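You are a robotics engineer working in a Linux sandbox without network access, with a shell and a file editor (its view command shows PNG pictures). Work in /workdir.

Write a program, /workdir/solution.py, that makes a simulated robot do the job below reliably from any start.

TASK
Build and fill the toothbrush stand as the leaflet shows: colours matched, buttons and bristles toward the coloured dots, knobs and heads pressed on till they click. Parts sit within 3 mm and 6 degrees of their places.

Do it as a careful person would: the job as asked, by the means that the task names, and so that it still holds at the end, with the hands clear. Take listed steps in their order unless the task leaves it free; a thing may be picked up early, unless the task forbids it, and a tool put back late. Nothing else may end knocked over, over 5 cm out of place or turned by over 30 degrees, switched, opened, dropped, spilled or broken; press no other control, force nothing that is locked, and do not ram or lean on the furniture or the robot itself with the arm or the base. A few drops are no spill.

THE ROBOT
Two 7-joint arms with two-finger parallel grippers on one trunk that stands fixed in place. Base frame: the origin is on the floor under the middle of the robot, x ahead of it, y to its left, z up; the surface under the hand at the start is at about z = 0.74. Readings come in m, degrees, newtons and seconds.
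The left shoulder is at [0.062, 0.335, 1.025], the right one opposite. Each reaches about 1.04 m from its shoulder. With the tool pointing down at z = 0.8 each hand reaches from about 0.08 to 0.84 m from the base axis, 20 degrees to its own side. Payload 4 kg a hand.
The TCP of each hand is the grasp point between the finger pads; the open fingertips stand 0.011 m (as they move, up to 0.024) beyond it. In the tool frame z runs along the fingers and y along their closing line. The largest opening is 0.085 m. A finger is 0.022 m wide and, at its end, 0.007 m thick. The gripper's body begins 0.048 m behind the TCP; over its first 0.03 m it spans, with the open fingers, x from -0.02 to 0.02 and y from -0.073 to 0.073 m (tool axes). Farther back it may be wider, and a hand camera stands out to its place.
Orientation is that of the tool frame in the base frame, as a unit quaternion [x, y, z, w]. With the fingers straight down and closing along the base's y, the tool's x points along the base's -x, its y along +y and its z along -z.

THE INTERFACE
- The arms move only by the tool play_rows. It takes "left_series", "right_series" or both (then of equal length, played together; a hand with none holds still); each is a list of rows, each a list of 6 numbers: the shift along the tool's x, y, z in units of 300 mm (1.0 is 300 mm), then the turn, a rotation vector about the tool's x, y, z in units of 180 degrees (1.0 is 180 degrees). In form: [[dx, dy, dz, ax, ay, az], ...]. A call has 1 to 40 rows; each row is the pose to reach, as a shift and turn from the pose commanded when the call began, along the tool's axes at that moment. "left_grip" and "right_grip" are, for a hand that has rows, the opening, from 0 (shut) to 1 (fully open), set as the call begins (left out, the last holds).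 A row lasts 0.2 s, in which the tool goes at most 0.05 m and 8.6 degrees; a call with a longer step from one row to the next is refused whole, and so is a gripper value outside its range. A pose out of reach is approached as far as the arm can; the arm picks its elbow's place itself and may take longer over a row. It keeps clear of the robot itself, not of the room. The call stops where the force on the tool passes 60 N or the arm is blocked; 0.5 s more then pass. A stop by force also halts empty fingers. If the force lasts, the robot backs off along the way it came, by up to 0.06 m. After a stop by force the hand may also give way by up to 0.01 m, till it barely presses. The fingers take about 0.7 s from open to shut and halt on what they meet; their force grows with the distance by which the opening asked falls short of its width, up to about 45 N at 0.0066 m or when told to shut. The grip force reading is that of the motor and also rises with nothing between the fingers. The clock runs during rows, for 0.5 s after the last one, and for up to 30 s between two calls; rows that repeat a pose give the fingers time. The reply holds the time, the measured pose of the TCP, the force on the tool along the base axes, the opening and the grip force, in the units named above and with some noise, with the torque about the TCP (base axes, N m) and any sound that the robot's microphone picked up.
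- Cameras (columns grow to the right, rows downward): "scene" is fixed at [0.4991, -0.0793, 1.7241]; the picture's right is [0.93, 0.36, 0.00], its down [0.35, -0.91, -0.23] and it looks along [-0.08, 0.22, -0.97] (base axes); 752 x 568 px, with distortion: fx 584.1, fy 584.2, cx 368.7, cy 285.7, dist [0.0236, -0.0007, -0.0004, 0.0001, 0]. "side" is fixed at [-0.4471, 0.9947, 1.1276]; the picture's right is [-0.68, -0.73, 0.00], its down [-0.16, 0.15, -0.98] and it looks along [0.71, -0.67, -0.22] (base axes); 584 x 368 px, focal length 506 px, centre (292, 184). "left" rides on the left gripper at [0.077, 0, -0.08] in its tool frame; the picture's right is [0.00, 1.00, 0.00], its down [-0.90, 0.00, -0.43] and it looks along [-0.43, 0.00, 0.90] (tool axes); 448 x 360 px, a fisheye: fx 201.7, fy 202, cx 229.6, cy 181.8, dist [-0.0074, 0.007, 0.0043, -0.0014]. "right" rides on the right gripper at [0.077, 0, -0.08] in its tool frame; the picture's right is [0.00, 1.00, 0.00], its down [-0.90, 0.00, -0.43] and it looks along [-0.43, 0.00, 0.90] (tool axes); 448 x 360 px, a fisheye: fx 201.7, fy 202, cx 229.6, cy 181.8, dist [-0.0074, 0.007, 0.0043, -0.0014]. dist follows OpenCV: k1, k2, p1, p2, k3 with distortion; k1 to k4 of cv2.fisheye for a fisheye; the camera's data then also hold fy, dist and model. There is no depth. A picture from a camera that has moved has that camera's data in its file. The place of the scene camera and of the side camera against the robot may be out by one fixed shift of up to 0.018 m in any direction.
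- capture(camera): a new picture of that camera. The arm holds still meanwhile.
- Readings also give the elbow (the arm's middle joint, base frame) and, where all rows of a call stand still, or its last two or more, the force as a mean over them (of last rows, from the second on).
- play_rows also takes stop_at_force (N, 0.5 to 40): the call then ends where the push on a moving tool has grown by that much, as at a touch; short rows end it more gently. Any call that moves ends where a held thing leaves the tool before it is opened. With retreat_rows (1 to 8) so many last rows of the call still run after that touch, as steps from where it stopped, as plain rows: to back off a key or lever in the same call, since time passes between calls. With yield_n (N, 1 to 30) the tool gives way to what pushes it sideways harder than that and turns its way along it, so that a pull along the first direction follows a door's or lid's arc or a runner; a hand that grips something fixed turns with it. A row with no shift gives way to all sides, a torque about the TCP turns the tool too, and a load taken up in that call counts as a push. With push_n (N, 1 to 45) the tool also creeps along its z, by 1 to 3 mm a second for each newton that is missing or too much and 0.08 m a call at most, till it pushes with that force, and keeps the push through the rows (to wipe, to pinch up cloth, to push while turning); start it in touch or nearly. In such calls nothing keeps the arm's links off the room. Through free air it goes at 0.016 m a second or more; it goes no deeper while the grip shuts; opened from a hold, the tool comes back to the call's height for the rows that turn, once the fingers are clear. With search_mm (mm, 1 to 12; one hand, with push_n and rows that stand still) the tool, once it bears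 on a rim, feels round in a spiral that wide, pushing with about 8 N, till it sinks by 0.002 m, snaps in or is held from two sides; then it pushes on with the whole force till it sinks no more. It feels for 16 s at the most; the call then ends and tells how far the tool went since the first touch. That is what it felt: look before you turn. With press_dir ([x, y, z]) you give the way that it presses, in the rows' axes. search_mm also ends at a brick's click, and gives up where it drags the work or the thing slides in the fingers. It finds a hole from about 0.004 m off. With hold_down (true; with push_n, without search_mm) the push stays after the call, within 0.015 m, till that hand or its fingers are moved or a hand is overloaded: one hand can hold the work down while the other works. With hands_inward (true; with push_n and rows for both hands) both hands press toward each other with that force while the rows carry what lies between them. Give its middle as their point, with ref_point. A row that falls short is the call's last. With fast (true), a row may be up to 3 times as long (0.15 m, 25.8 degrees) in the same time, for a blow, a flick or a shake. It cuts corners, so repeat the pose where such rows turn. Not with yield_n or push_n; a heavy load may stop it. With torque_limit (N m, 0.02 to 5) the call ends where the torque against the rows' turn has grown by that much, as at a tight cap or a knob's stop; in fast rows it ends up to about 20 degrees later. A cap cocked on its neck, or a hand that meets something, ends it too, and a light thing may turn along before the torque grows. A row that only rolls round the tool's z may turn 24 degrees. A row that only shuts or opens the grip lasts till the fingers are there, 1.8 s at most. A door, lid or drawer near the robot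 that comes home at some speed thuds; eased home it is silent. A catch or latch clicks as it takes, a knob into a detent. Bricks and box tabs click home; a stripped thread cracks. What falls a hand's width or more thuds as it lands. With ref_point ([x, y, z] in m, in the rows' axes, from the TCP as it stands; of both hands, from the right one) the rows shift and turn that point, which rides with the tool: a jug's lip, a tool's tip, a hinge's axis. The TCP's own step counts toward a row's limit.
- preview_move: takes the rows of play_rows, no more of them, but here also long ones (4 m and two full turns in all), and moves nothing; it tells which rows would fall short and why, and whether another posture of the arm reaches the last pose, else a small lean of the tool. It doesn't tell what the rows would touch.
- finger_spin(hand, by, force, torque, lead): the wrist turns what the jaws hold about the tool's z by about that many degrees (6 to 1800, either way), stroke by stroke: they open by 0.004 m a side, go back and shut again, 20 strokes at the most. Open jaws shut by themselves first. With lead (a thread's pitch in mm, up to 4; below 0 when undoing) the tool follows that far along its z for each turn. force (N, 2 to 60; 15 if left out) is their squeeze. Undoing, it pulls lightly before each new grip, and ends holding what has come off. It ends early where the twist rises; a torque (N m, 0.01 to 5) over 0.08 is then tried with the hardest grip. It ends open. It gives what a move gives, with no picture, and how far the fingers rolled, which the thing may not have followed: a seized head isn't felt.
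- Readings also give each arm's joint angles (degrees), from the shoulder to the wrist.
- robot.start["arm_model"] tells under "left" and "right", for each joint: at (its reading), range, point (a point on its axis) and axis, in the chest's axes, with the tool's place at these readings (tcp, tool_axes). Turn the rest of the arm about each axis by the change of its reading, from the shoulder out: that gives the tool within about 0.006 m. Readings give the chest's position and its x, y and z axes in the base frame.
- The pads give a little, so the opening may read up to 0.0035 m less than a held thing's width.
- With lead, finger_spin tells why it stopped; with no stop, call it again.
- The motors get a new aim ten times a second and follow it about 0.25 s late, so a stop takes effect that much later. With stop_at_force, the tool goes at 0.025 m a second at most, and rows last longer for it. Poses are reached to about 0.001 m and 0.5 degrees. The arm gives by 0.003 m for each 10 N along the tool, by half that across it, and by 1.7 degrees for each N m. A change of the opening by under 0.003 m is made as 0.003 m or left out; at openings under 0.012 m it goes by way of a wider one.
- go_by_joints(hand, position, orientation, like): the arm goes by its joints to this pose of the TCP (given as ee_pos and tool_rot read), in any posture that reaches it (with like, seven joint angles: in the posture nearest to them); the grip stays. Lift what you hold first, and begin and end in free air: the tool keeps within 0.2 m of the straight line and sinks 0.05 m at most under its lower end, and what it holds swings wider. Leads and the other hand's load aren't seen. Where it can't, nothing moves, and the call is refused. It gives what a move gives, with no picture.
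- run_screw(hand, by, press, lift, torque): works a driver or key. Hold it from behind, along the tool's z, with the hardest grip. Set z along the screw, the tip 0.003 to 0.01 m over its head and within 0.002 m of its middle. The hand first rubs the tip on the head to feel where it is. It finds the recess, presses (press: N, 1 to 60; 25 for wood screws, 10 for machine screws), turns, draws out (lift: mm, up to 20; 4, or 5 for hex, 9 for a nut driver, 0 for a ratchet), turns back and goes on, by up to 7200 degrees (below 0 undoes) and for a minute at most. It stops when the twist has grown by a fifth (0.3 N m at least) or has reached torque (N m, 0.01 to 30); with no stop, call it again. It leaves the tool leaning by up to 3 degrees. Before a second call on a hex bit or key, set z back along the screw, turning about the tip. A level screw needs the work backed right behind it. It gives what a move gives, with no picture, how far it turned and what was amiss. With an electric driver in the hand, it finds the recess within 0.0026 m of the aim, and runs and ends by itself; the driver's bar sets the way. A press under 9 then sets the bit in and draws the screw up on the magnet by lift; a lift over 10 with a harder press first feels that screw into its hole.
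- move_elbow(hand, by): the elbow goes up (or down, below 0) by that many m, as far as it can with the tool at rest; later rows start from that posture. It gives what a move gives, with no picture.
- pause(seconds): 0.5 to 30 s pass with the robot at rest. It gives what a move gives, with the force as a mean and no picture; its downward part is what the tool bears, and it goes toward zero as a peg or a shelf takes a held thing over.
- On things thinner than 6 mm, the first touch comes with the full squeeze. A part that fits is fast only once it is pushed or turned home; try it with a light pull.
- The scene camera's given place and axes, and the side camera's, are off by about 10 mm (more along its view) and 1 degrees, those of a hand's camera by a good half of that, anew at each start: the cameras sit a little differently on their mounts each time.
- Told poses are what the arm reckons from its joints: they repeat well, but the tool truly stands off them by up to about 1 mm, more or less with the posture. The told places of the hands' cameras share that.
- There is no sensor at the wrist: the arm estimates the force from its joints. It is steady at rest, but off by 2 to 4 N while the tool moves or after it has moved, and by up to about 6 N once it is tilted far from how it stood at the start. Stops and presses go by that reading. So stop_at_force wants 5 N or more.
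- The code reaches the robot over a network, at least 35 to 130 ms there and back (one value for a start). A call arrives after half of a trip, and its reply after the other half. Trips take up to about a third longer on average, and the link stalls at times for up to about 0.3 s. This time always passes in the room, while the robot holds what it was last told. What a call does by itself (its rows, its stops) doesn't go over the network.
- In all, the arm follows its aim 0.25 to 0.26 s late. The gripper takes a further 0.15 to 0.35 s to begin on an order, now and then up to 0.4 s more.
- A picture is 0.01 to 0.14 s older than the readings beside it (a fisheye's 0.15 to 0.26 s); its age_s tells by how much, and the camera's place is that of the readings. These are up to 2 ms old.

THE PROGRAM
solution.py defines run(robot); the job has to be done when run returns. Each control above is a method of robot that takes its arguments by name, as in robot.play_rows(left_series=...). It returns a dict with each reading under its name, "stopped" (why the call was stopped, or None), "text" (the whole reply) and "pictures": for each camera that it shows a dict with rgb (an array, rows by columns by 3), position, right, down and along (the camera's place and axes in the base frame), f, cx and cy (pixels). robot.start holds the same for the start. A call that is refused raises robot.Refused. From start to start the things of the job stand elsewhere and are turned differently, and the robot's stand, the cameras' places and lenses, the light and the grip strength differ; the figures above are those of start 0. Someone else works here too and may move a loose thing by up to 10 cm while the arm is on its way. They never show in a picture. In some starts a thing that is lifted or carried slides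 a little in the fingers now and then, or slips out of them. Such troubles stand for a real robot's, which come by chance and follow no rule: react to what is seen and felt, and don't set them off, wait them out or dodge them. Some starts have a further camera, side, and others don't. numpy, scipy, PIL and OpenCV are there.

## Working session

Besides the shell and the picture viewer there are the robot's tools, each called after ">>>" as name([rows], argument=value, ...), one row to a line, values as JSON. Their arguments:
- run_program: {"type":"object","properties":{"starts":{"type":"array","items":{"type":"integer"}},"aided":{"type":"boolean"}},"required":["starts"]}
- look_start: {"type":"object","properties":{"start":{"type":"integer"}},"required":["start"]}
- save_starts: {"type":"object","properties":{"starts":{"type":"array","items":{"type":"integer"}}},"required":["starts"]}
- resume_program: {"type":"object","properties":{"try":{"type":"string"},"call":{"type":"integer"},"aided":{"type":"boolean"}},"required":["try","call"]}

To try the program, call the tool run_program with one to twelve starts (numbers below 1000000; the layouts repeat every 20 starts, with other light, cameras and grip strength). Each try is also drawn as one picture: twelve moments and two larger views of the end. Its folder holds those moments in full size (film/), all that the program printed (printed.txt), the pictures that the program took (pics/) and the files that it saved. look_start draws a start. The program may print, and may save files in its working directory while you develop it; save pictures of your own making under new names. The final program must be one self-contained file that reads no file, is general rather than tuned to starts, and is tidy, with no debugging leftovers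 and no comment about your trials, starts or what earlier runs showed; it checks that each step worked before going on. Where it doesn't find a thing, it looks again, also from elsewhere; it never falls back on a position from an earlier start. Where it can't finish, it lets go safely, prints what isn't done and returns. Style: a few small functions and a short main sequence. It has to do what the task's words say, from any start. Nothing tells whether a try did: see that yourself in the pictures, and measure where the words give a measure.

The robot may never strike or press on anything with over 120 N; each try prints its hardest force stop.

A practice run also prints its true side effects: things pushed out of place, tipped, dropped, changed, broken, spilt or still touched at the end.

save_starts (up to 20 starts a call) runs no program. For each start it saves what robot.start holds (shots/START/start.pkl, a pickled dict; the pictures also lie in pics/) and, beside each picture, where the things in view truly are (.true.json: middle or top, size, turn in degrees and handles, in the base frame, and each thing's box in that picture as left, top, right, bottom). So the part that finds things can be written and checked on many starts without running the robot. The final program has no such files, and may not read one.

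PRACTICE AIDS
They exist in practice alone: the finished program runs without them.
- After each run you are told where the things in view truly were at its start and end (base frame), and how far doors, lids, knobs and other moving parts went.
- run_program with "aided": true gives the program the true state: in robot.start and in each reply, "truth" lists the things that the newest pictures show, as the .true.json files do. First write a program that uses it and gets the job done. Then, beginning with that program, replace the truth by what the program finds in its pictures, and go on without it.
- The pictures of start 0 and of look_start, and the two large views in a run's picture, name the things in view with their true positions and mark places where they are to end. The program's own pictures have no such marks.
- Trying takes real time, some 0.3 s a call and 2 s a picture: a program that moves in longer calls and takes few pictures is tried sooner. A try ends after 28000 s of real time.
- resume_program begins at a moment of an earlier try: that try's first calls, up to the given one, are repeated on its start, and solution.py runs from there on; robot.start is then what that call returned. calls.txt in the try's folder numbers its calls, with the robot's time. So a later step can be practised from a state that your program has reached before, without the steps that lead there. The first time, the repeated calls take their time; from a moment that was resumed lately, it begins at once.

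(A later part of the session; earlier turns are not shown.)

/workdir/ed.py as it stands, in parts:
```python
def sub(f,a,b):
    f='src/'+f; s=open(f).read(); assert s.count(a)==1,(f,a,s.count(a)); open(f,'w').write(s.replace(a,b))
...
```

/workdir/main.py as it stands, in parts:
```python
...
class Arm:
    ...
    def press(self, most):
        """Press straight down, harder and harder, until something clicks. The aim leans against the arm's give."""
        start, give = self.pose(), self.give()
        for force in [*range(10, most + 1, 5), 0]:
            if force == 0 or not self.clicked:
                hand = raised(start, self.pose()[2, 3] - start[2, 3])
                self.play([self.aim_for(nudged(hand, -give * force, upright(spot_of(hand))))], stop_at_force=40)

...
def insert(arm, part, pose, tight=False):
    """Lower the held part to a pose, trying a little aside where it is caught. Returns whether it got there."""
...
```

```bash
cd /workdir && f() { ./lg $1 $2 $3 $4| grep -v "fit standing\|fit fallen\|gap" | sed "s/{'stop_at_force': 7}//; s/q3467.*'stopped.*: /-/; s/np.float64//; s/'stops so far: 1, the hardest at 61 N'//" | cut -c1-150; }; f 047_start141 640 790; echo ...; f 047_start146 462 485;  f 047_start146 486 560 | grep -v "force': 40"
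```

```text
 641 1043 view 100 right
 641 1043 plan tube right grip [-318. -16.] key 0 -16 turn 0 tilt 0 > False
 643 1046 r play {'right_grip': 0.624} [ 434. -380.4 900.7] F [ 0.4 2.5 -0.3] w53.6 g0 q3467 [ 32. 122. 42. -86.] 
 645 1050 r play  [ 433.3 -381. 838.8] F [0.2 1.4 2. ] w53.6 g0 q3467 [ 25. 127. 34. -72.] 
 647 1051 view 101 right
 647 1051 fit take tube.outline [101] sup 0.78 d [ 0.1 -0.3 -0.2] [-0. -0. 0.7] -> [ 432.3 -381.9 741. ] 42.9
 648 1053 r play {'right_grip': (0.353)} [ 433.3 -381. 840.1] F [0.2 1. 1.8] w33.9 g20 q3467 [ 25. 127. 34. -72.] 
 653 1067 view 102 right
 653 1067 fit seen_in_hand tube.outline [102] sup 0.38 d [-0.6 -0. -0.8] [ 0. -0.9 -0. ] -> [437.8 -50.5 801.2] -0.3
 653 1067 fit seen_in_hand tube.outline [102] sup 0.45 d [-1. -0.3 0.2] [ 0.1 -1.3 0. ] -> [438.9 -51. 800.2] -0.3
 653 1067 inhand [-0.7 -0.3 3.6] [ 0.1 -2. -0. ]
 653 1067 fit follow_base marks.<lambda> [102] sup 0.73 d [ 0.6 -0.3 -0. ] [ 0. -0. 0.] -> [467. -50.3 758.7] 0.0
 655 1070 r play  [436.2 -49.7 856.3] F [0.6 0.1 1.5] w33.9 g20 -TOUCH']
 657 1072 r play  [436.5 -49.9 856.3] F [-0.9 0.4 1.6] w33.9 g20 -TOUCH']
 659 1075 r play  [435.2 -50.6 856.2] F [0.7 1.1 0.3] w33.9 g20 -TOUCH']
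 661 1077 r play  [435.8 -51.3 856.3] F [0.9 0.1 1.2] w33.9 g20 -TOUCH']
 663 1079 r play  [436.8 -50.4 856.1] F [0.7 0.2 1.4] w33.9 g21 -TOUCH']
 665 1082 r play  [437. -49.6 855.9] F [-1.1 0.9 1.1] w33.9 g21 -TOUCH']
 667 1084 r play  [436.1 -48.6 856.5] F [-0.8 0.3 1.3] w33.9 g21 -TOUCH']
 669 1086 r play  [435.1 -49.8 856.1] F [0.6 0.5 1.3] w33.9 g21 -TOUCH']
 671 1089 r play  [434.1 -50.6 856.2] F [0.4 0.9 2.4] w33.9 g21 -TOUCH']
 673 1091 r play  [435.5 -52.1 856.2] F [0.6 0.1 1.1] w33.9 g21 -TOUCH']
 675 1094 r play  [436.8 -52. 856.3] F [ 1.4 -0.4 1.6] w33.9 g21 -TOUCH']
 677 1096 r play  [437.8 -51. 855.9] F [1.1 0.6 1.2] w33.9 g20 -TOUCH']
 679 1098 r play  [437.9 -49.1 855.8] F [1.2 0.3 1.5] w33.9 g20 -TOUCH']
 681 1100 r play  [437. -48.2 855.7] F [ 0.1 -0.9 1.6] w33.9 g20 -TOUCH']
 683 1103 r play  [435.1 -48.3 856. ] F [1.1 0.6 1.6] w33.9 g21 -TOUCH']
 685 1105 r play  [434.8 -49.4 855.9] F [0.2 0.2 1.5] w33.9 g20 -TOUCH']
 688 1109 view 103 right
 688 1109 fit seen_in_hand tube.outline [103] sup 0.41 d [-0.2 -0.1 -0.6] [ 0. -0.3 0. ] -> [436.8 -50.2 801.4] 0.2
 688 1109 fit seen_in_hand tube.outline [103] sup 0.63 d [-0.9 -0.8 -0.2] [ 0.2 -1.8 0. ] -> [440.3 -51.3 801.1] 0.2
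 688 1109 inhand [-2.2 -0.4 0.7] [ 0.1 6.1 -0. ]
 688 1109 fit follow_base marks.<lambda> [103] sup 0.68 d [-0.2 -0.1 -0. ] [ 0. -0. -0.] -> [466.8 -50.4 758.7] 0.0
 690 1113 r play  [434.4 -49.9 856.1] F [ 0.1 -0.2 1.7] w33.9 g20 -TOUCH']
 692 1115 r play  [434.5 -49.6 856.1] F [1.5 1.1 1.7] w33.9 g20 -TOUCH']
 694 1117 r play  [433.1 -51. 856.1] F [0.8 0.6 1. ] w33.9 g21 -TOUCH']
 696 1120 r play  [434.5 -50. 856. ] F [0.4 0.1 1.4] w33.9 g21 -TOUCH']
 698 1122 r play  [435.1 -50.2 855.8] F [0.1 1. 0.9] w33.9 g21 -TOUCH']
 700 1124 r play  [435.3 -49.5 855.8] F [1.1 0.2 1.2] w33.9 g21 -TOUCH']
 702 1127 r play  [434.9 -48.5 856. ] F [1.8 0.8 1.9] w33.9 g21 -TOUCH']
 704 1129 r play  [432.8 -49.6 856. ] F [0.8 0.8 1.3] w33.9 g21 -TOUCH']
 706 1131 r play  [432.9 -50.6 855.8] F [ 0. -0.3 1.5] w33.9 g20 -TOUCH']
 708 1134 r play  [433.7 -51.4 855.9] F [0.2 0. 0.7] w33.9 g20 -TOUCH']
 710 1136 r play  [435.2 -51.6 855.8] F [0.4 0.5 1.9] w33.9 g21 -TOUCH']
 712 1138 r play  [436.3 -50.7 855.5] F [1. 1. 1.7] w33.9 g21 -TOUCH']
 714 1141 r play  [436.1 -48.7 855.6] F [0.4 1.2 1.2] w33.9 g20 -TOUCH']
 716 1143 r play  [435.3 -47. 855.9] F [1.2 1.1 2.2] w33.9 g21 -TOUCH']
 718 1146 r play  [433.8 -48.1 855.9] F [0.5 0.2 0.8] w33.9 g20 -TOUCH']
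 720 1148 r play  [432.7 -49. 855.8] F [-0.4 1.2 2.5] w33.9 g20 -TOUCH']
 723 1152 view 104 right
 723 1152 fit seen_in_hand tube.outline [104] sup 0.37 d [ 0. 0.1 -0.2] [-0. 0.1 -0. ] -> [435.3 -51. 800.9] -0.4
 723 1152 fit seen_in_hand tube.outline [104] sup 0.45 d [-0.7 -0.6 0.1] [ 0.2 -1. 0. ] -> [438.1 -52. 800.8] -0.4
 723 1152 inhand [-0.2 -0.1 -0.5] [ 0. 4.3 -0. ]
 723 1152 fit follow_base marks.<lambda> [104] sup 0.72 d [-0.1 0. -0.1] [ 0. -0. 0.] -> [466.7 -50.4 758.6] 0.0
 725 1155 r play  [435. -49.3 856. ] F [0.9 0.2 1.3] w33.9 g21 -TOUCH']
 727 1158 r play  [434.7 -49.4 855.7] F [0.3 0.4 0.6] w33.9 g21 -TOUCH']
 729 1160 r play  [433.3 -50.3 856. ] F [1.1 0.6 1.1] w33.9 g21 -TOUCH']
 731 1162 r play  [435.6 -50.2 855.7] F [0.3 0.8 2. ] w33.9 g21 -TOUCH']
 733 1165 r play  [435.3 -49.9 855.6] F [-0.2 0. 1.4] w33.9 g20 -TOUCH']
 735 1167 r play  [436.3 -49.2 855.3] F [-0.6 0. 1.7] w33.9 g21 -TOUCH']
 737 1169 r play  [434.9 -48.9 855.5] F [1.5 0.9 1.5] w33.9 g20 -TOUCH']
 739 1172 r play  [434.2 -49.3 855.6] F [0.7 0.1 0.2] w33.9 g21 -TOUCH']
 741 1174 r play  [432.5 -50. 855.7] F [ 0.6 -0.3 2.2] w33.9 g21 -TOUCH']
 743 1176 r play  [433.7 -50.6 855.6] F [ 1.7 -0.2 1.6] w33.9 g21 -TOUCH']
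 745 1179 r play  [436. -52.4 855.7] F [0.7 0.5 1.3] w33.9 g20 -TOUCH']
 747 1181 r play  [436.6 -49.6 855.4] F [-0.5 -0.3 1.4] w33.9 g20 -TOUCH']
 749 1183 r play  [436.9 -49.3 855.2] F [0.8 0.6 2.4] w33.9 g21 -TOUCH']
 751 1186 r play  [435.2 -47.5 855.4] F [-0.6 1.2 2.1] w33.9 g20 -TOUCH']
 753 1188 r play  [434.4 -47.5 855.6] F [0.1 0.4 1.7] w33.9 g21 -TOUCH']
 755 1191 r play  [433.4 -49.5 855.5] F [0.4 1.2 1.2] w33.9 g21 -TOUCH']
 755 1191 TROUBLE in put it does not go in
 760 1204 view 105 right
 760 1204 fit seen_in_hand tube.outline [105] sup 0.25 d [-0.2 0.1 -0.6] [-0. -0.3 -0. ] -> [ 432.2 -381.5 793.8] 43.1
 760 1204 fit seen_in_hand tube.outline [105] sup 0.46 d [-0.7 1.2 -0.2] [-0.3 -0.7 -0. ] -> [ 431.9 -379.3 793.5] 43.1
 760 1204 inhand [-1.8 1.2 -3.3] [-0.4 -0.1 0.2]
 762 1208 r play  [ 431.4 -383.7 835.4] F [0.4 0.1 1.3] w33.9 g20 q3467 [ 36. 131. 43. -45.] 
 763 1209 r play {'right_grip': 0.624} [ 431.4 -383.7 835.5] F [0.4 0. 2.1] w53.1 g0 q3467 [ 36. 131. 43. -45.] 
 763 1209 PRINT tube: it does not go in
 764 1210 r play {'right_grip': 0.766} [ 431.4 -383.7 835.5] F [0.4 0.1 2.2] w64.7 g0 q3467 [ 36. 131. 43. -45.] 
 766 1224 r go_b [ 380.2 -399.9 1099.5] F [1.3 2.2 1.2] w64.7 g0 q3467 [ 9. 95. 84. 123.] 
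 766 1224 plan tube right grip [-317. -8.] key 0 -8 turn 0 tilt 0 > False
 769 1234 r play {'right_grip': 0.624} [ 432.9 -381.3 900.3] F [-0.4 1.3 1.4] w53.1 g0 q3467 [ 35. 118. 46. -100.] 
 771 1235 view 106 right
 771 1235 plan tube right grip [-321. -8.] key 0 -8 turn 0 tilt 0 > False
 773 1237 r play {'right_grip': 0.624} [ 429.1 -384.9 900.3] F [2.1 0.2 0.4] w53.1 g0 q3467 [ 36. 119. 45. -104.] 
 775 1242 r play  [ 428.4 -385.6 839. ] F [1.3 0.2 2.5] w53.1 g0 q3467 [ 31. 123. 35. -93.] 
 777 1243 view 107 right
 777 1243 fit take tube.outline [107] sup 0.88 d [ 0.5 0. -0. ] [-0. -0. -1.4] -> [ 428.7 -386.1 741. ] 37.1
 778 1245 r play {'right_grip': (0.353)} [ 428.5 -385.8 840.1] F [0.5 0.3 4.7] w34.5 g18 q3467 [ 31. 123. 35. -93.] 
 783 1258 view 108 right
 783 1258 fit seen_in_hand tube.outline [108] sup 0.78 d [-0.2 -0.1 -0.2] [ 0. -0.1 -0. ] -> [435.6 -50.3 800.9] -0.1
 783 1258 fit seen_in_hand tube.outline [108] sup 0.78 d [-0.6 -0.2 0. ] [ 0.2 0.1 -0.1] -> [435.7 -50.8 800.6] -0.1
 783 1258 inhand [-0.2 -0.1 -0.2] [ 0. -0.1 -0. ]
 783 1258 fit follow_base marks.<lambda> [108] sup 0.73 d [-0.1 0.2 0. ] [ 0. -0. -0.] -> [466.6 -50.2 758.6] -0.0
 785 1262 r play  [435.9 -50.6 848. ] F [0.2 1. 2.3] w34.5 g18 -TOUCH']
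 786 1263 r play {'right_grip': 0.624} [435.9 -50.5 848. ] F [0.1 1.1 2. ] w53.1 g0 q3467 [-20. 105. 40. 120.] 
 789 1266 view 109 right
 789 1266 fit follow_base marks.<lambda> [109] sup 0.76 d [0. 0.1 0. ] [-0. -0. 0.1] -> [466.6 -50. 758.7] 0.1
 789 1266 fit inspect tube.outline [109] sup 0.87 d [-0.3 -0.8 -0. ] [ 0. -0. 2.3] -> [435.7 -51. 748.7] 2.3
...
 462 743 view 82 right
 462 743 plan green head right grip [-71. 0.] key -90 0 turn 0 tilt 0 > False
 464 747 r play {'right_grip': 0.3} [ 503.9 -299.2 899.7] F [-0.5 0.5 -0.4] w25.9 g0 q3467 [-24. 99. 54. 91.] 
 466 752 r play  [ 504.5 -299.6 821.5] F [-0.6 2.1 0.3] w25.9 g0 q3467 [-21. 104. 43. 88.] 
 468 753 view 83 right
 468 753 fit take green head.outline [83] sup 0.72 d [-1.2 0.2 0. ] [0. 0. 0.4] -> [ 505.8 -298.7 749.8] 18.9
 469 755 r play {'right_grip': 0.0} [ 504.5 -299.6 821.6] F [-0.6 2.1 0.3] w14.9 g38 q3467 [-21. 104. 43. 88.] 
 472 760 view 84 right
 472 760 fit seen_in_hand green head.outline [84] sup 0.78 d [-0.2 -0.1 -0.7] [ 0.5 0.3 -0. ] -> [453.3 27.7 953.2] 0.2
 472 760 fit seen_in_hand green head.outline [84] sup 0.99 d [ 0.7 0.5 -2. ] [ 1.6 2.6 -0. ] -> [452.5 31.3 954.7] 0.3
 472 760 inhand [ 0.7 0.5 -2. ] [ 1.6 2.6 -0. ]
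 472 760 fit follow_base marks.<lambda> [84] sup 0.80 d [-1.1 -1.6 0. ] [-0. 0. -0.] -> [417. 0.2 758.3] -0.1
 472 760 fit seen_goal green handle.body [84] sup 0.90 d [ 0. -0. 0.] [-0. 0.3 0. ] -> [452.9 26.3 752.8] 1.1
 474 763 r play  [451.6 25.4 984.3] F [-0.4 1.6 1.8] w14.9 g38 -TOUCH']
 475 764 r play {'stop_at_force': 40} [450.5 24.5 984. ] F [-0.2 1.7 11. ] w14.9 g38 q3467 [-23. 72. 76. 35.] 
 476 765 r play {'stop_at_force': 40} [450.3 24.5 983.9] F [-0.5 2.2 17.4] w14.9 g38 q3467 [-23. 73. 76. 35.] 
 477 765 r play {'stop_at_force': 40} [450.3 24.2 983.9] F [-0.1 2. 22.1] w14.9 g38 q3467 [-23. 72. 76. 35.] 
 478 767 r play {'stop_at_force': 40} [451.6 25. 984.2] F [-0.8 0.8 3.1] w14.9 g38 q3467 [-23. 72. 77. 35.] 
 480 769 r play  [451.2 24.9 984.6] F [0.6 1. 0.3] w14.9 g38 -TOUCH']
 481 770 r play {'stop_at_force': 40} [450. 23.6 984.1] F [ 1.6 1.6 11.5] w14.9 g38 q3467 [-23. 72. 77. 35.] 
 482 771 r play {'stop_at_force': 40} [449.5 23.5 984.1] F [ 1.2 1.8 17.9] w14.9 g38 q3467 [-23. 72. 77. 35.] 
 483 771 r play {'stop_at_force': 40} [449.7 23.5 984.1] F [ 1.7 1.5 23.2] w14.9 g37 q3467 [-23. 72. 77. 35.] 
 484 773 r play {'stop_at_force': 40} [450.5 23.9 984.3] F [1.4 0.9 3.3] w14.9 g38 q3467 [-23. 72. 78. 35.] 
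 486 775 r play  [450.2 24.4 984.4] F [ 1.3 -0.2 0.2] w14.9 g38 -TOUCH']
 492 781 r play  [451. 23.4 984.6] F [ 1.6 -0.4 1.4] w14.9 g38 -TOUCH']
 498 787 r play  [452.3 24.1 984.4] F [-0.2 0.4 1.6] w14.9 g38 -TOUCH']
 504 793 r play  [451.3 25. 984.1] F [0.8 0.3 0.3] w14.9 g38 -TOUCH']
 510 799 r play  [451.4 25.4 984.4] F [-0.3 1.7 1.5] w14.9 g38 -TOUCH']
 516 805 r play  [450.8 25.5 984.3] F [ 0.9 0.1 -0.3] w14.9 g38 -TOUCH']
 522 811 r play  [449.2 24.1 984.4] F [0.5 2.6 0.4] w14.9 g38 -TOUCH']
 528 817 r play  [449.5 22.4 984.3] F [-1.6 0.8 0.1] w14.9 g37 -TOUCH']
 534 823 r play  [452.6 22.9 984.2] F [0. 0.3 0.9] w14.9 g38 -TOUCH']
 540 829 r play  [452.9 24.3 984.4] F [0.1 2.1 0.3] w14.9 g38 -TOUCH']
 546 836 r play  [453.6 25.7 984.2] F [1.9 0. 1.1] w14.9 g38 -TOUCH']
 552 842 r play  [451.2 26.6 977.3] F [0.4 1.9 2.1] w14.9 g38 -TOUCH']
 557 847 r play {'right_grip': 0.3} [451.4 26.3 969. ] F [ 0.2 -0.1 -0.5] w25.1 g0 q3467 [-22. 73. 75. 35.] 
 560 850 r play {'right_grip': 0.0} [ 451.4 25.6 1010.6] F [-0.7 1.1 0.8] w0.0 g27 q3467 [-24. 70. 79. 38.] 
```

```bash
cd /workdir && cat src/g_job.py
```

```text
# ------------------------------------------------------------------ the job

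STEPS = (["cup"], ["post"], ["rail"], ["knob"], ["handle"], ["head"], ["beaker", "timer", "tube"])
PECKS = np.vstack([np.zeros((2, 3)), ring(1, 0, count=6)[:, :3], ring(2, 0, count=8)[:, :3]])


def relocate(bench, part, arm):
    """Find the part anew from where the hand is: where it was, then nearby, then from other sides."""
    view, spot = arm.look(), spot_of(part.pose)
    if tilt_of(part.pose):
        part.pose = likeliest(fallen([view], part, [part.pose]))
    else:
        part.pose = likeliest(standing([view], part, grid(spot, 0.008, 0.002), part.pose))
        if part.pose is None:
            part.pose = likeliest(standing([view], part, bench.free_spots(part, spot, 0.14)))
    if part.pose is None:
        bench.look_round(part, spot)


def same_place(part, pose):
    change = inv(pose) @ part.pose
    return norm(spot_of(change)) < 0.012 and abs(wrap(yaw_of(change), part.kind.period)) < 15


def approach(bench, part, spare=None):
    """Bring a hand over the part, until a new picture confirms where it is; returns the plan."""
    before = None
    for _ in range(9):
        if part.pose is None:
            bench.seek(part)
        plan = bench.plan(part, part.pose, spare)
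        if plan is None:
            raise Blocked("no hand can take it to its place")
        confirmed = before is not None and plan.arm is bench.active and same_place(part, before)
        if not confirmed:
            bench.call(plan.arm)
        try:
            bench.hover(plan.arm, part.pose @ plan.grip)
        except Trouble:
            part.tried.append(plan)
            raise
        plan.arm.grip(part.opening)
        if confirmed:
            return plan
        before = part.pose
        relocate(bench, part, plan.arm)
    raise Trouble("it is not where the pictures showed it")


def descend(bench, arm, hand):
    """Go straight down to a pose from above it."""
    arm.travel(raised(hand, arm.aim[2] - hand[2, 3]), bench.tops(), 0.02)
    if arm.feel(hand) > 0.003 and arm.feel(hand) > 0.003:
        raise Trouble("something is in the fingers' way")


def take(bench, part, plan):
    """Go down, see that a standing part is between the fingers, and grip."""
    arm, pose, fallen = plan.arm, part.pose, tilt_of(part.pose)
    descend(bench, arm, pose @ plan.grip)
    if not fallen:
        spread = 1.5, 1.5, 0.1, 0.05, 0.05, 1
        pose, support = fit_pose([arm.look()], part.outline, pose, spread, upright(spot_of(pose)))
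        if support < 0.4:
            raise Trouble("it is not between the fingers")
    if part.name == "tube":
        arm.grip_gently()
    else:
        arm.grip(0)
    if not arm.holds() or abs(arm.reading("width") - part.kind.width * MM) > (0.011 if fallen else 0.003):
        raise Trouble("the fingers missed it")
    part.pose, part.hold, arm.clicked = pose, inv(arm.pose()) @ pose, False
    part.hold[1, 3] = inv(plan.grip)[1, 3]


def seen_in_hand(view, part):
    """The part's pose in the hand's frame, as the picture shows it; it may have slid or tilted between the pads."""
    def colour(poses):
        return (0.5 * (part.colour is not None) + (part.name == "tube")) * part.likeness(view, poses)

    hold, pose = part.hold, view.hand @ part.hold
    pivot = view.hand @ rigid([0, 0, part.kind.depth * MM], Rotation.from_euler("y", np.arctan2(*-hold[[0, 2], 2])))
    tilts = np.arange(-15, 16, 1.5)
    rolls = tilts if part.name == "head" else [0]
    poses, slides = variants(pose, pivot, np.arange(-3, 4, 1.5), [0], np.arange(-3, 22, 1.5), rolls, tilts, [0])
    outline, doubts = part.outline(apply(inv(pose), view.eye) / MM), 0.01 * norm(slides * [3, 1, 1, 1, 1, 1], axis=1)
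    merits = np.concatenate([agreement(view, outline, chunk) + colour(chunk) for chunk in chunks(poses)]) - 0.5 * doubts
    # Each fit has a start, a share of the spread and a doubt that its merit has to outweigh.
    starts = [(pose, 0.25, 0), (pose, 1, 0.02)] + [(poses[k], 1, 0.12 + doubts[k]) for k in peaks(slides, merits, 4, 3)]
    spread = np.array([1, 0.5, 1.5, 1 if part.name == "head" else 0.2, 1, 4 if part.name == "handle" else 0.2])
    fits = [(*fit_pose([view], part.outline, start, share * spread, pivot), doubt) for start, share, doubt in starts]
    pose, support, _ = max(fits, key=lambda fit: fit[1] + colour(fit[0][None]) - fit[2])
    return inv(view.hand) @ pose if support > 0.4 else hold


def carry(bench, part, arm, pose):
    """Bring the held part to a little above a pose and see how it then sits in the hand; returns the picture."""
    arm.travel(raised(pose @ inv(part.hold), (part.kind.lead + 42) * MM), bench.tops(part), norm(spot_of(part.hold)),
               max(0.1, (part.kind.steps[0][0] + 15) * MM))
    view = arm.look()
    if not arm.holds():
        raise Trouble("it slipped out of the fingers")
    part.hold = seen_in_hand(view, part)
    return view


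def insert(arm, part, pose, tight=False):
    """Lower the held part to a pose, trying a little aside where it is caught. Returns whether it got there."""
    hand, gap = pose @ inv(part.hold), (part.kind.lead + 3) * MM
    for offset in PECKS:
        aside = upright(offset * MM) @ hand
        arm.go(arm.aim_for(raised(aside, gap + 0.004)))
        reached = arm.feel(raised(aside, -0.004), 0.0025) < 0.001
        if tight and reached:
            return False
        if tight:
            arm.press(20)
        gap = arm.pose()[2, 3] - hand[2, 3]
        if gap < part.kind.slack * MM or arm.clicked:
            return True
    return False


def set_down(bench, part, arm, pose):
    """Stand the held part at a pose on the table or in its rack."""
    carry(bench, part, arm, pose)
    insert(arm, part, pose)
    arm.grip(part.opening)
    part.pose = pose


@contextmanager
def holding(bench, part, plan):
    """Take the part; where what is then done with it fails, it is set back or, if it has fallen, looked for."""
    arm = plan.arm
    part.tried.append(plan)
    take(bench, part, plan)
    try:
        yield
    except Trouble:
        if arm.holds():
            set_down(bench, part, arm, part.pose)
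        else:
            part.pose = part.hold = None
            bench.look_round(part, arm.aim[:3])
            for other in bench.named(*next(step for step in STEPS if part.name in step)):
                other.placed &= other.name in ("knob", "head")  # it may have hit those that are not pressed on
        raise
    finally:
        part.hold = None


def push_clear(bench, part):
    """Push the part into the open with the shut fingertips and look for it again; returns whether there was a way."""
    arm, hand, push = bench.way_out(part) or (None, None, None)
    if arm is not None:
        bench.call(arm)
        bench.hover(arm, hand)
        arm.grip(0)
        descend(bench, arm, hand)
        arm.feel(upright(push) @ hand_pose(arm.aim))
        bench.look_round(part, part.bulk().mean(0) + push)
    return arm is not None


def set_aside(bench, parts):
    """Set the first of these parts that can be moved down on a free place; returns whether there was one."""
    for part in parts:
        place = bench.spare_place(part)
        if place is not None:
            plan, fallen = approach(bench, part, place), tilt_of(part.pose)
            with holding(bench, part, plan):
                set_down(bench, part, plan.arm, place @ upright(yaw=plan.turn))
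            if fallen:
                bench.look_round(part, spot_of(place))
            return True
    return False


def make_way(bench, part):
    """Move the part, or a neighbour that keeps the hands from it; failing that, look at it again."""
    def gap(other):
        return cKDTree(part.bulk()[:, :2]).query(other.bulk()[:, :2])[0].min()

    near = [other for other in bench.parts
            if other is not part and other.pose is not None and not other.placed and gap(other) < 0.11]
    loose = sorted((other for other in near if not other.kind.rack), key=lambda other: -other.kind.pinch)
    racked = sorted((other for other in near if other.kind.rack), key=gap)
    if not (set_aside(bench, [part, *loose]) or push_clear(bench, part) or set_aside(bench, racked)):
        bench.look_round(part, part.bulk().mean(0))


def seen_goal(bench, part, view):
    """The part's place; that of a post or a head is on the socket or the shaft as the picture shows it."""
    goal = bench.goal(part)
    if part.name == "post":
        socket = rectangle(8.35, 8.35, 10)
        pose, support = fit_pose([view], lambda eye: socket, goal, (1.5, 1.5, 0.02, 0.02, 0.02, 0.02))
        goal = pose if support > 0.6 else goal
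    if part.name == "head":
        handle = next(other for other in bench.named("handle") if other.colour == part.colour)
        pose, support = fit_pose([view], handle.body, handle.pose, (0.3, 0.3, 0.1, 1, 1, 0.1))
        goal[:2, 3] = apply(pose if support > 0.4 else handle.pose, 0.15 * UP)[:2]
    return goal


def put(bench, part, plan):
    """Carry the held part to its place and put it in."""
    arm, turn = plan.arm, upright(yaw=plan.turn)
    for _ in range(3):
        view = carry(bench, part, arm, bench.goal(part) @ turn)
        if not bench.follow_base(view, [part.bulk(view.hand @ part.hold)]):
            bench.follow_base(arm.look(), guess=bench.find_base(arm))
            continue
        goal = seen_goal(bench, part, view) @ turn
        if insert(arm, part, goal, part.loose):
            part.pose = goal
            return
    raise Trouble("it does not go in")


def click(part, plan):
    """Press a part home from above with the shut fingertips."""
    arm, hand = plan.arm, part.pose @ plan.grip
    arm.grip(part.opening)
    arm.rise(arm.aim[2] + 0.045 - part.kind.depth * MM)
    arm.go(arm.aim_for(raised(hand, 0.05 - part.kind.depth * MM)))
    arm.grip(0)
    arm.feel(hand, 0.0025)
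    arm.press(55)


def inspect(bench, part, arm):
    """Let go of the part and measure how it stands, a handle from the front; a brush may lean about its foot."""
    arm.grip(part.opening)
    bench.hover(arm, part.pose @ upright([-0.03, 0, 0]) @ part.grip() if part.name == "handle" else hand_pose(arm.aim))
    view = arm.look()
    bench.follow_base(view, [part.bulk()])
    faced = face([view], part, part.pose) if part.name == "handle" else part.pose
    if abs(wrap(yaw_of(faced) - yaw_of(part.pose))) > 10:
        part.pose = faced
    turn = 4 if part.kind.period > 15 else 0.01
    spread = (0.5, 0.5, 0.1, 1, 1, turn) if part.name in ("handle", "head") else (2, 2, 0.1, 0.05, 0.05, turn)
    foot = raised(part.pose, -0.14 * (part.name == "head"))
    part.pose, support = fit_pose([view], part.outline, part.pose, spread, foot)
    if support < 0.52:
        raise Trouble("it is not seen in its place")


def sits(bench, part):
    """Whether the part is where the leaflet has it; its first tries have to be the more exact."""
    off = inv(bench.goal(part)) @ part.pose
    turn = abs(wrap(yaw_of(off), part.kind.period)) * (part.kind.period > 15)
    near = norm(spot_of(off)[:2]) < 0.003 and abs(off[2, 3]) < 0.004
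    return near and not part.loose and turn < min(3 + 0.7 * len(part.tried), 5)


def move(bench, part, plan):
    """Take the part and put it in its place."""
    arm = plan.arm
    with holding(bench, part, plan):
        put(bench, part, plan)
    if part.loose and not arm.clicked:
        click(part, plan)
    part.loose &= not arm.clicked
    part.placed = arm.clicked


def let_go(arm, part):
    """Open the hand and withdraw it; what it still holds is first lowered until it stands."""
    drop = arm.aim[2] - TABLE - (part.kind.pinch + part.kind.depth - 10) * MM
    if arm.holds() and drop > 0:
        with suppress(Trouble):
            arm.feel(raised(hand_pose(arm.aim), -drop))
    arm.grip(max(part.opening, arm.reading("width") + 0.012))
    arm.park()


def advance(bench, part):
    """Bring a part to its place or, where no hand can, make way for it."""
    try:
        plan = approach(bench, part)
    except Blocked:
        return make_way(bench, part)
    if not sits(bench, part):
        move(bench, part, plan)
    inspect(bench, part, plan.arm)
    part.placed |= sits(bench, part)


def install(bench, part):
    """Try a few times to get a part to its place, starting afresh where a step fails."""
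    for _ in range(5):
        if part.placed:
            return
        try:
            advance(bench, part)
        except Trouble as trouble:
            print(f"{part}: {trouble}")
            let_go(bench.active, part)
            if isinstance(trouble, Lost):
                return


def run(robot):
    bench = Bench(robot)
    try:
        bench.survey()
        for step in STEPS:
            parts = bench.named(*step)
            for part in 4 * parts:
                install(bench, part)
            if not all(part.placed for part in parts):
                raise Trouble("a part does not get to its place")
    except Trouble as trouble:
        print(f"Stopped: {trouble}. Not done: {', '.join(str(part) for part in bench.parts if not part.placed)}")
    bench.active.rise(HIGH)
```

```bash
cd /workdir && cat src/e_arm.py && cat build.py && ls runs | tail -5
```

```text
# ------------------------------------------------------------------ the arms
# An aim is the TCP's place and its yaw, lean and roll from pointing straight down.

DOWN = Rotation.from_quat([0, 1, 0, 0])
PARK_JOINTS = [-12.5, 2, 0, 94.5, 0, 83.5, 122.5]
JOINT_GIVE = np.array([1.13e-3, 1.13e-3, 1.13e-3, 1.7e-3, 0, 0, 0])  # rad for each N m
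UPPER_ARM, FOREARM, WRIST_BEND = 0.421, 0.315, 115
SPANS = (0.245, 0.728)  # from the shoulder to the wrist
ERROR_MOST = np.array([0.008, 0.008, 0.008, 1, 1, 1])
LOOSE_TOP, HIGH = TABLE + 0.115, TABLE + 0.32


def hand_pose(aim):
    return rigid(aim[:3], Rotation.from_euler("ZYX", aim[3:], degrees=True) * DOWN)


def wrist_of(hand):
    return spot_of(hand) - 0.309 * hand[:3, 2]


def headroom(spots, tops, hang, reach=0.1):
    """For each spot the TCP's height at which the hand, and what hangs from it, clear everything."""
    away = np.maximum(norm(spots[:, None, :2] - tops[:, :2], axis=2) - reach, 0)
    return np.maximum((tops[:, 2] - 2 * away).max(1), LOOSE_TOP) + 0.015 + hang


def clearance(hand, opening, points):
    """The least distance between the hand's bulk and the points."""
    x0, x1, _, y1, z0, z1 = hand_boxes(opening).T
    x, y, z = apply(inv(hand), points).T[..., None] / MM
    outside = np.maximum([np.maximum(x0 - x, x - x1), abs(y) - y1, np.maximum(z0 - z, z - z1)], 0)
    return norm(outside, axis=0).min(initial=100) * MM


class Arm:
    def __init__(self, robot, side):
        self.robot, self.side, self.sign = robot, side, 1 if side == "left" else -1
        self.shoulder = np.array([0.06, 0.33 * self.sign, 1.025])
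        self.home = np.array([0.38, 0.4 * self.sign, 1.1, 70 * self.sign, 0, 0])
        self.reply, self.aim, self.calls = robot.start, self.home, 0
        self.aim = self.aim_for(self.pose())
        self.mount, self.gains, self.clicked, self.border = np.zeros(6), None, False, np.inf

    def reading(self, name):
        return self.reply[f"{self.side}_{name}"]

    def pose(self):
        return rigid(self.reading("ee_pos"), Rotation.from_quat(self.reading("tool_rot")))

    def holds(self):
        return self.reading("width") > 0.006 and self.reading("grasp_force") > 4

    def aim_for(self, hand):
        """The aim for a pose, with the yaw that lies within the wrist's range."""
        angles = (Rotation.from_matrix(hand[:3, :3]) * DOWN).as_euler("ZYX", degrees=True)
        middle = 0.9 * (bearing(wrist_of(hand) - self.shoulder) + 180 * self.sign) + 0.1 * self.aim[3]
        return np.r_[spot_of(hand), middle + wrap(angles[0] - middle), angles[1:]]

    def leeway(self, hand):
        """About how far the hand can go from this pose: toward the shoulder, away from it and to the arm's own side.

        The wrist has to stay bent inward from the forearm's line, or the elbow swings out.
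        """
        wrist = wrist_of(hand) - self.shoulder
        span, out = norm(wrist), unit(wrist * [1, 1, 0])
        corner = np.arccos(np.clip((span ** 2 + FOREARM ** 2 - UPPER_ARM ** 2) / (2 * span * FOREARM), -1, 1))
        slope = np.arcsin(wrist[2] / span) - corner
        forearm = np.array([[np.cos(slope), np.sin(slope)], [np.sin(slope), -np.cos(slope)]]) @ [out, UP]
        along, inward = forearm @ hand[:3, 2]
        return (min(span - SPANS[0], norm(wrist[:2]) - 0.15, 0.17 * (inward - 0.15)),
                min(SPANS[1] - span, 0.003 * (WRIST_BEND - np.degrees(np.arccos(along)))),
                self.border - self.sign * wrist_of(hand)[1])

    def within_reach(self, aim):
        """The aim, shifted and turned as far as it takes for the arm to get there with ease."""
        aim = np.array(aim, float)
        for _ in range(3):
            away = (wrist_of(hand_pose(aim)) - self.shoulder)[:2]
            outward, inward, across = np.maximum(0.015 - np.array(self.leeway(hand_pose(aim))), 0)
            aim[:2] += unit(away) * (outward - inward) - [0, self.sign * across]
            aim[3] = np.clip(aim[3], *(bearing(away) + 180 * self.sign + np.array([-165, 165])))
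        return aim

    def error(self):
        error = self.aim_for(self.pose()) - self.aim
        return np.r_[error[:3], wrap(error[3:])]

    def order(self, control, **arguments):
        try:
            return getattr(self.robot, control)(**arguments)
        except self.robot.Refused as refusal:
            raise Trouble(f"{control} is refused: {refusal}") from refusal

    def play(self, waypoints, opening=None, **options):
        """Go through the waypoints. Rows count from the commanded pose, so its estimate is kept up to date."""
        aims = []
        for a, b in zip([self.aim, *waypoints], waypoints):
            count = int(max(norm(b[:3] - a[:3]) / 0.04, norm(b[3:] - a[3:]) / 7.5)) + 1
            aims += list(np.linspace(a, b, count + 1)[1:])
        if opening is not None:
            options[f"{self.side}_grip"] = min(1.0, opening / 0.085)
        for chunk in chunks(aims, 22):
            steps = [inv(hand_pose(self.aim)) @ hand_pose(aim) for aim in chunk]
            rows = [[*spot_of(step) / 0.3, *Rotation.from_matrix(step[:3, :3]).as_rotvec() / np.pi] for step in steps]
            self.reply, self.aim = self.order("play_rows", **{f"{self.side}_series": rows}, **options), chunk[-1]
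            self.clicked |= "snap" in self.reply["text"]
            if self.reply["stopped"] or "out of reach" in self.reply["text"]:
                self.aim, self.calls = self.aim + self.error(), 1
                if "left the tool" in self.reply["text"] and opening is None:
                    raise Trouble("it slipped out of the fingers")
                return
            if not options:
                self.calls += 1
                self.aim = self.aim + max(0.15, 1 / self.calls) * np.clip(self.error(), -ERROR_MOST, ERROR_MOST)

    def go(self, *waypoints):
        """Move through free air."""
        self.play(waypoints)
        if self.reply["stopped"] or norm(spot_of(self.pose()) - waypoints[-1][:3]) > 0.008:
            raise Trouble(f"the {self.side} hand did not arrive: {self.reply['stopped'] or 'out of reach'}")

    def travel(self, hand, tops, hang=0.026, reach=0.1):
        """Go up, over everything on the way, and down to the pose; the way bends to stay within reach."""
        start, end = self.aim, self.aim_for(hand)
        reach += np.interp(max(abs(start[4]), abs(end[4])), [25, 45], [0, 0.07])
        path = np.linspace(start, end, int(max(norm(end[:2] - start[:2]) / 0.035, abs(end[3] - start[3]) / 30)) + 2)
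        for _ in range(5):
            path = np.array([path[0], *map(self.within_reach, path[1:-1]), path[-1]])
            heights = np.maximum(headroom(path, tops, hang, reach), path[:, 2])
            path[:, 2] = np.minimum(np.maximum.accumulate(heights), np.maximum.accumulate(heights[::-1])[::-1])
        self.go(*path, end)

    def rise(self, height):
        self.play([np.r_[self.aim[:2], max(self.aim[2], height), self.aim[3:]]])

    def feel(self, hand, step=0.005):
        """Go slowly toward the pose until something is touched; returns by how much the hand stays above it."""
        end = self.aim_for(hand)
        self.play(np.linspace(self.aim, end, int(norm(end[:3] - self.aim[:3]) / step) + 2)[1:], stop_at_force=7)
        return self.pose()[2, 3] - hand[2, 3]

    def grip(self, opening):
        self.play([self.aim], opening)

    def grip_gently(self):
        """Shut the fingers step by step until they hold."""
        for opening in np.arange(0.03, 0.005, -0.0035):
            self.grip(opening)
            if self.reading("grasp_force") > 12:
                return

    def give(self):
        """How the TCP shifts and turns for each newton that pushes it up."""
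        model = self.robot.start["arm_model"][self.side]
        frame, axes, points = np.eye(4), [], []
        angles = np.subtract(self.reading("joint angles"), model["at"])
        for axis, point, angle in zip(model["axis"], model["point"], angles):
            axes.append(frame[:3, :3] @ axis)
            points.append(apply(frame, np.array(point)))
            frame = frame @ nudged(np.eye(4), np.r_[0, 0, 0, np.multiply(axis, angle)], upright(point))
        jacobian = np.hstack([np.cross(axes, apply(frame, np.array(model["tcp"])) - points), axes]).T
        give = (jacobian * JOINT_GIVE) @ jacobian[2] + [0, 0, 0.3e-3, 0, 0, 0]
        return np.r_[give[:3], np.degrees(give[3:])]

    def press(self, most):
        """Press straight down, harder and harder, until something clicks. The aim leans against the arm's give."""
        start, give = self.pose(), self.give()
        for force in [*range(10, most + 1, 5), 0]:
            if force == 0 or not self.clicked:
                hand = raised(start, self.pose()[2, 3] - start[2, 3])
                self.play([self.aim_for(nudged(hand, -give * force, upright(spot_of(hand))))], stop_at_force=40)

    def park(self):
        """Rise, go to the arm's own side and straighten its posture."""
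        self.rise(HIGH)
        orientation = Rotation.from_matrix(hand_pose(self.home)[:3, :3]).as_quat()
        self.reply = self.order("go_by_joints", hand=self.side, position=list(self.home[:3]),
                                orientation=list(orientation), like=PARK_JOINTS)
        self.aim, self.calls = self.home, 3

    def look(self):
        self.reply = self.robot.pause(seconds=0.5)
        picture = self.robot.capture(camera=self.side)["pictures"][self.side]
        if self.gains is None:
            self.gains = white_balance(picture)
        return View(picture, self.mount, self.gains, self.pose(), self.reading("width"))

    def look_from(self, x, y, z, yaw=0, lean=0):
        """Take a picture from there; the yaw counts toward the arm's own side and grows if the wrist needs it."""
        least = self.sign * bearing([x, y] - self.shoulder[:2]) + 20
        self.play([np.array([x, y, z, self.sign * max(yaw, least), lean, 0])])
        return self.look()

    def strain(self, hand, opening, points, height):
        """How awkward a pose and the rise from it to that height are; infinite where they cannot be done."""
        x, y, _ = wrist_of(hand)
        other_arm, trunk = min(self.sign * hand[1, 3] + 0.24, self.sign * y + 0.3), min(x - 0.1, np.hypot(x, y) - 0.22)
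        room = min(*self.leeway(hand), *self.leeway(raised(hand, height - hand[2, 3])), other_arm, trunk)
        gap = clearance(hand, opening, points) if room > 0 else 0
        if gap < 0.001:
            return np.inf
        twist = abs(wrap(yaw_of(hand) + 180 - bearing(wrist_of(hand) - self.shoulder)))
        least = np.interp(hand[2, 2], [-0.85, -0.7], [20, 80])
        return 0.02 / min(room + 0.003, 0.08) + 0.02 / min(gap, 0.02) + max(0, least - twist) / 5 + 8 * abs(hand[2, 1])


import glob
open('main.py','w').write(''.join(open(f).read() for f in sorted(glob.glob('src/*.py'))).rstrip('\n')+'\n')
047_start147
047_start148
047_start149
047_start150
047_start151
```

```bash
cd /workdir && cp -r src src_ctx14_start && cp main.py main_ctx14_start.py && python - <<'E'
from ed import *
sub('g_job.py','arm.press(55)','arm.press(50)')
sub('g_job.py','insert(arm, part, goal, part.loose):','insert(arm, part, goal, part.loose or part.name == "post"):')
E
python build.py && cp main.py solution.py && awk 'length>120' solution.py && python -c "import solution" && diff main.py main_ctx14_start.py
```

```text
1441c1441
<         if insert(arm, part, goal, part.loose or part.name == "post"):
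---
>         if insert(arm, part, goal, part.loose):
1455c1455
<     arm.press(50)
---
>     arm.press(55)
```

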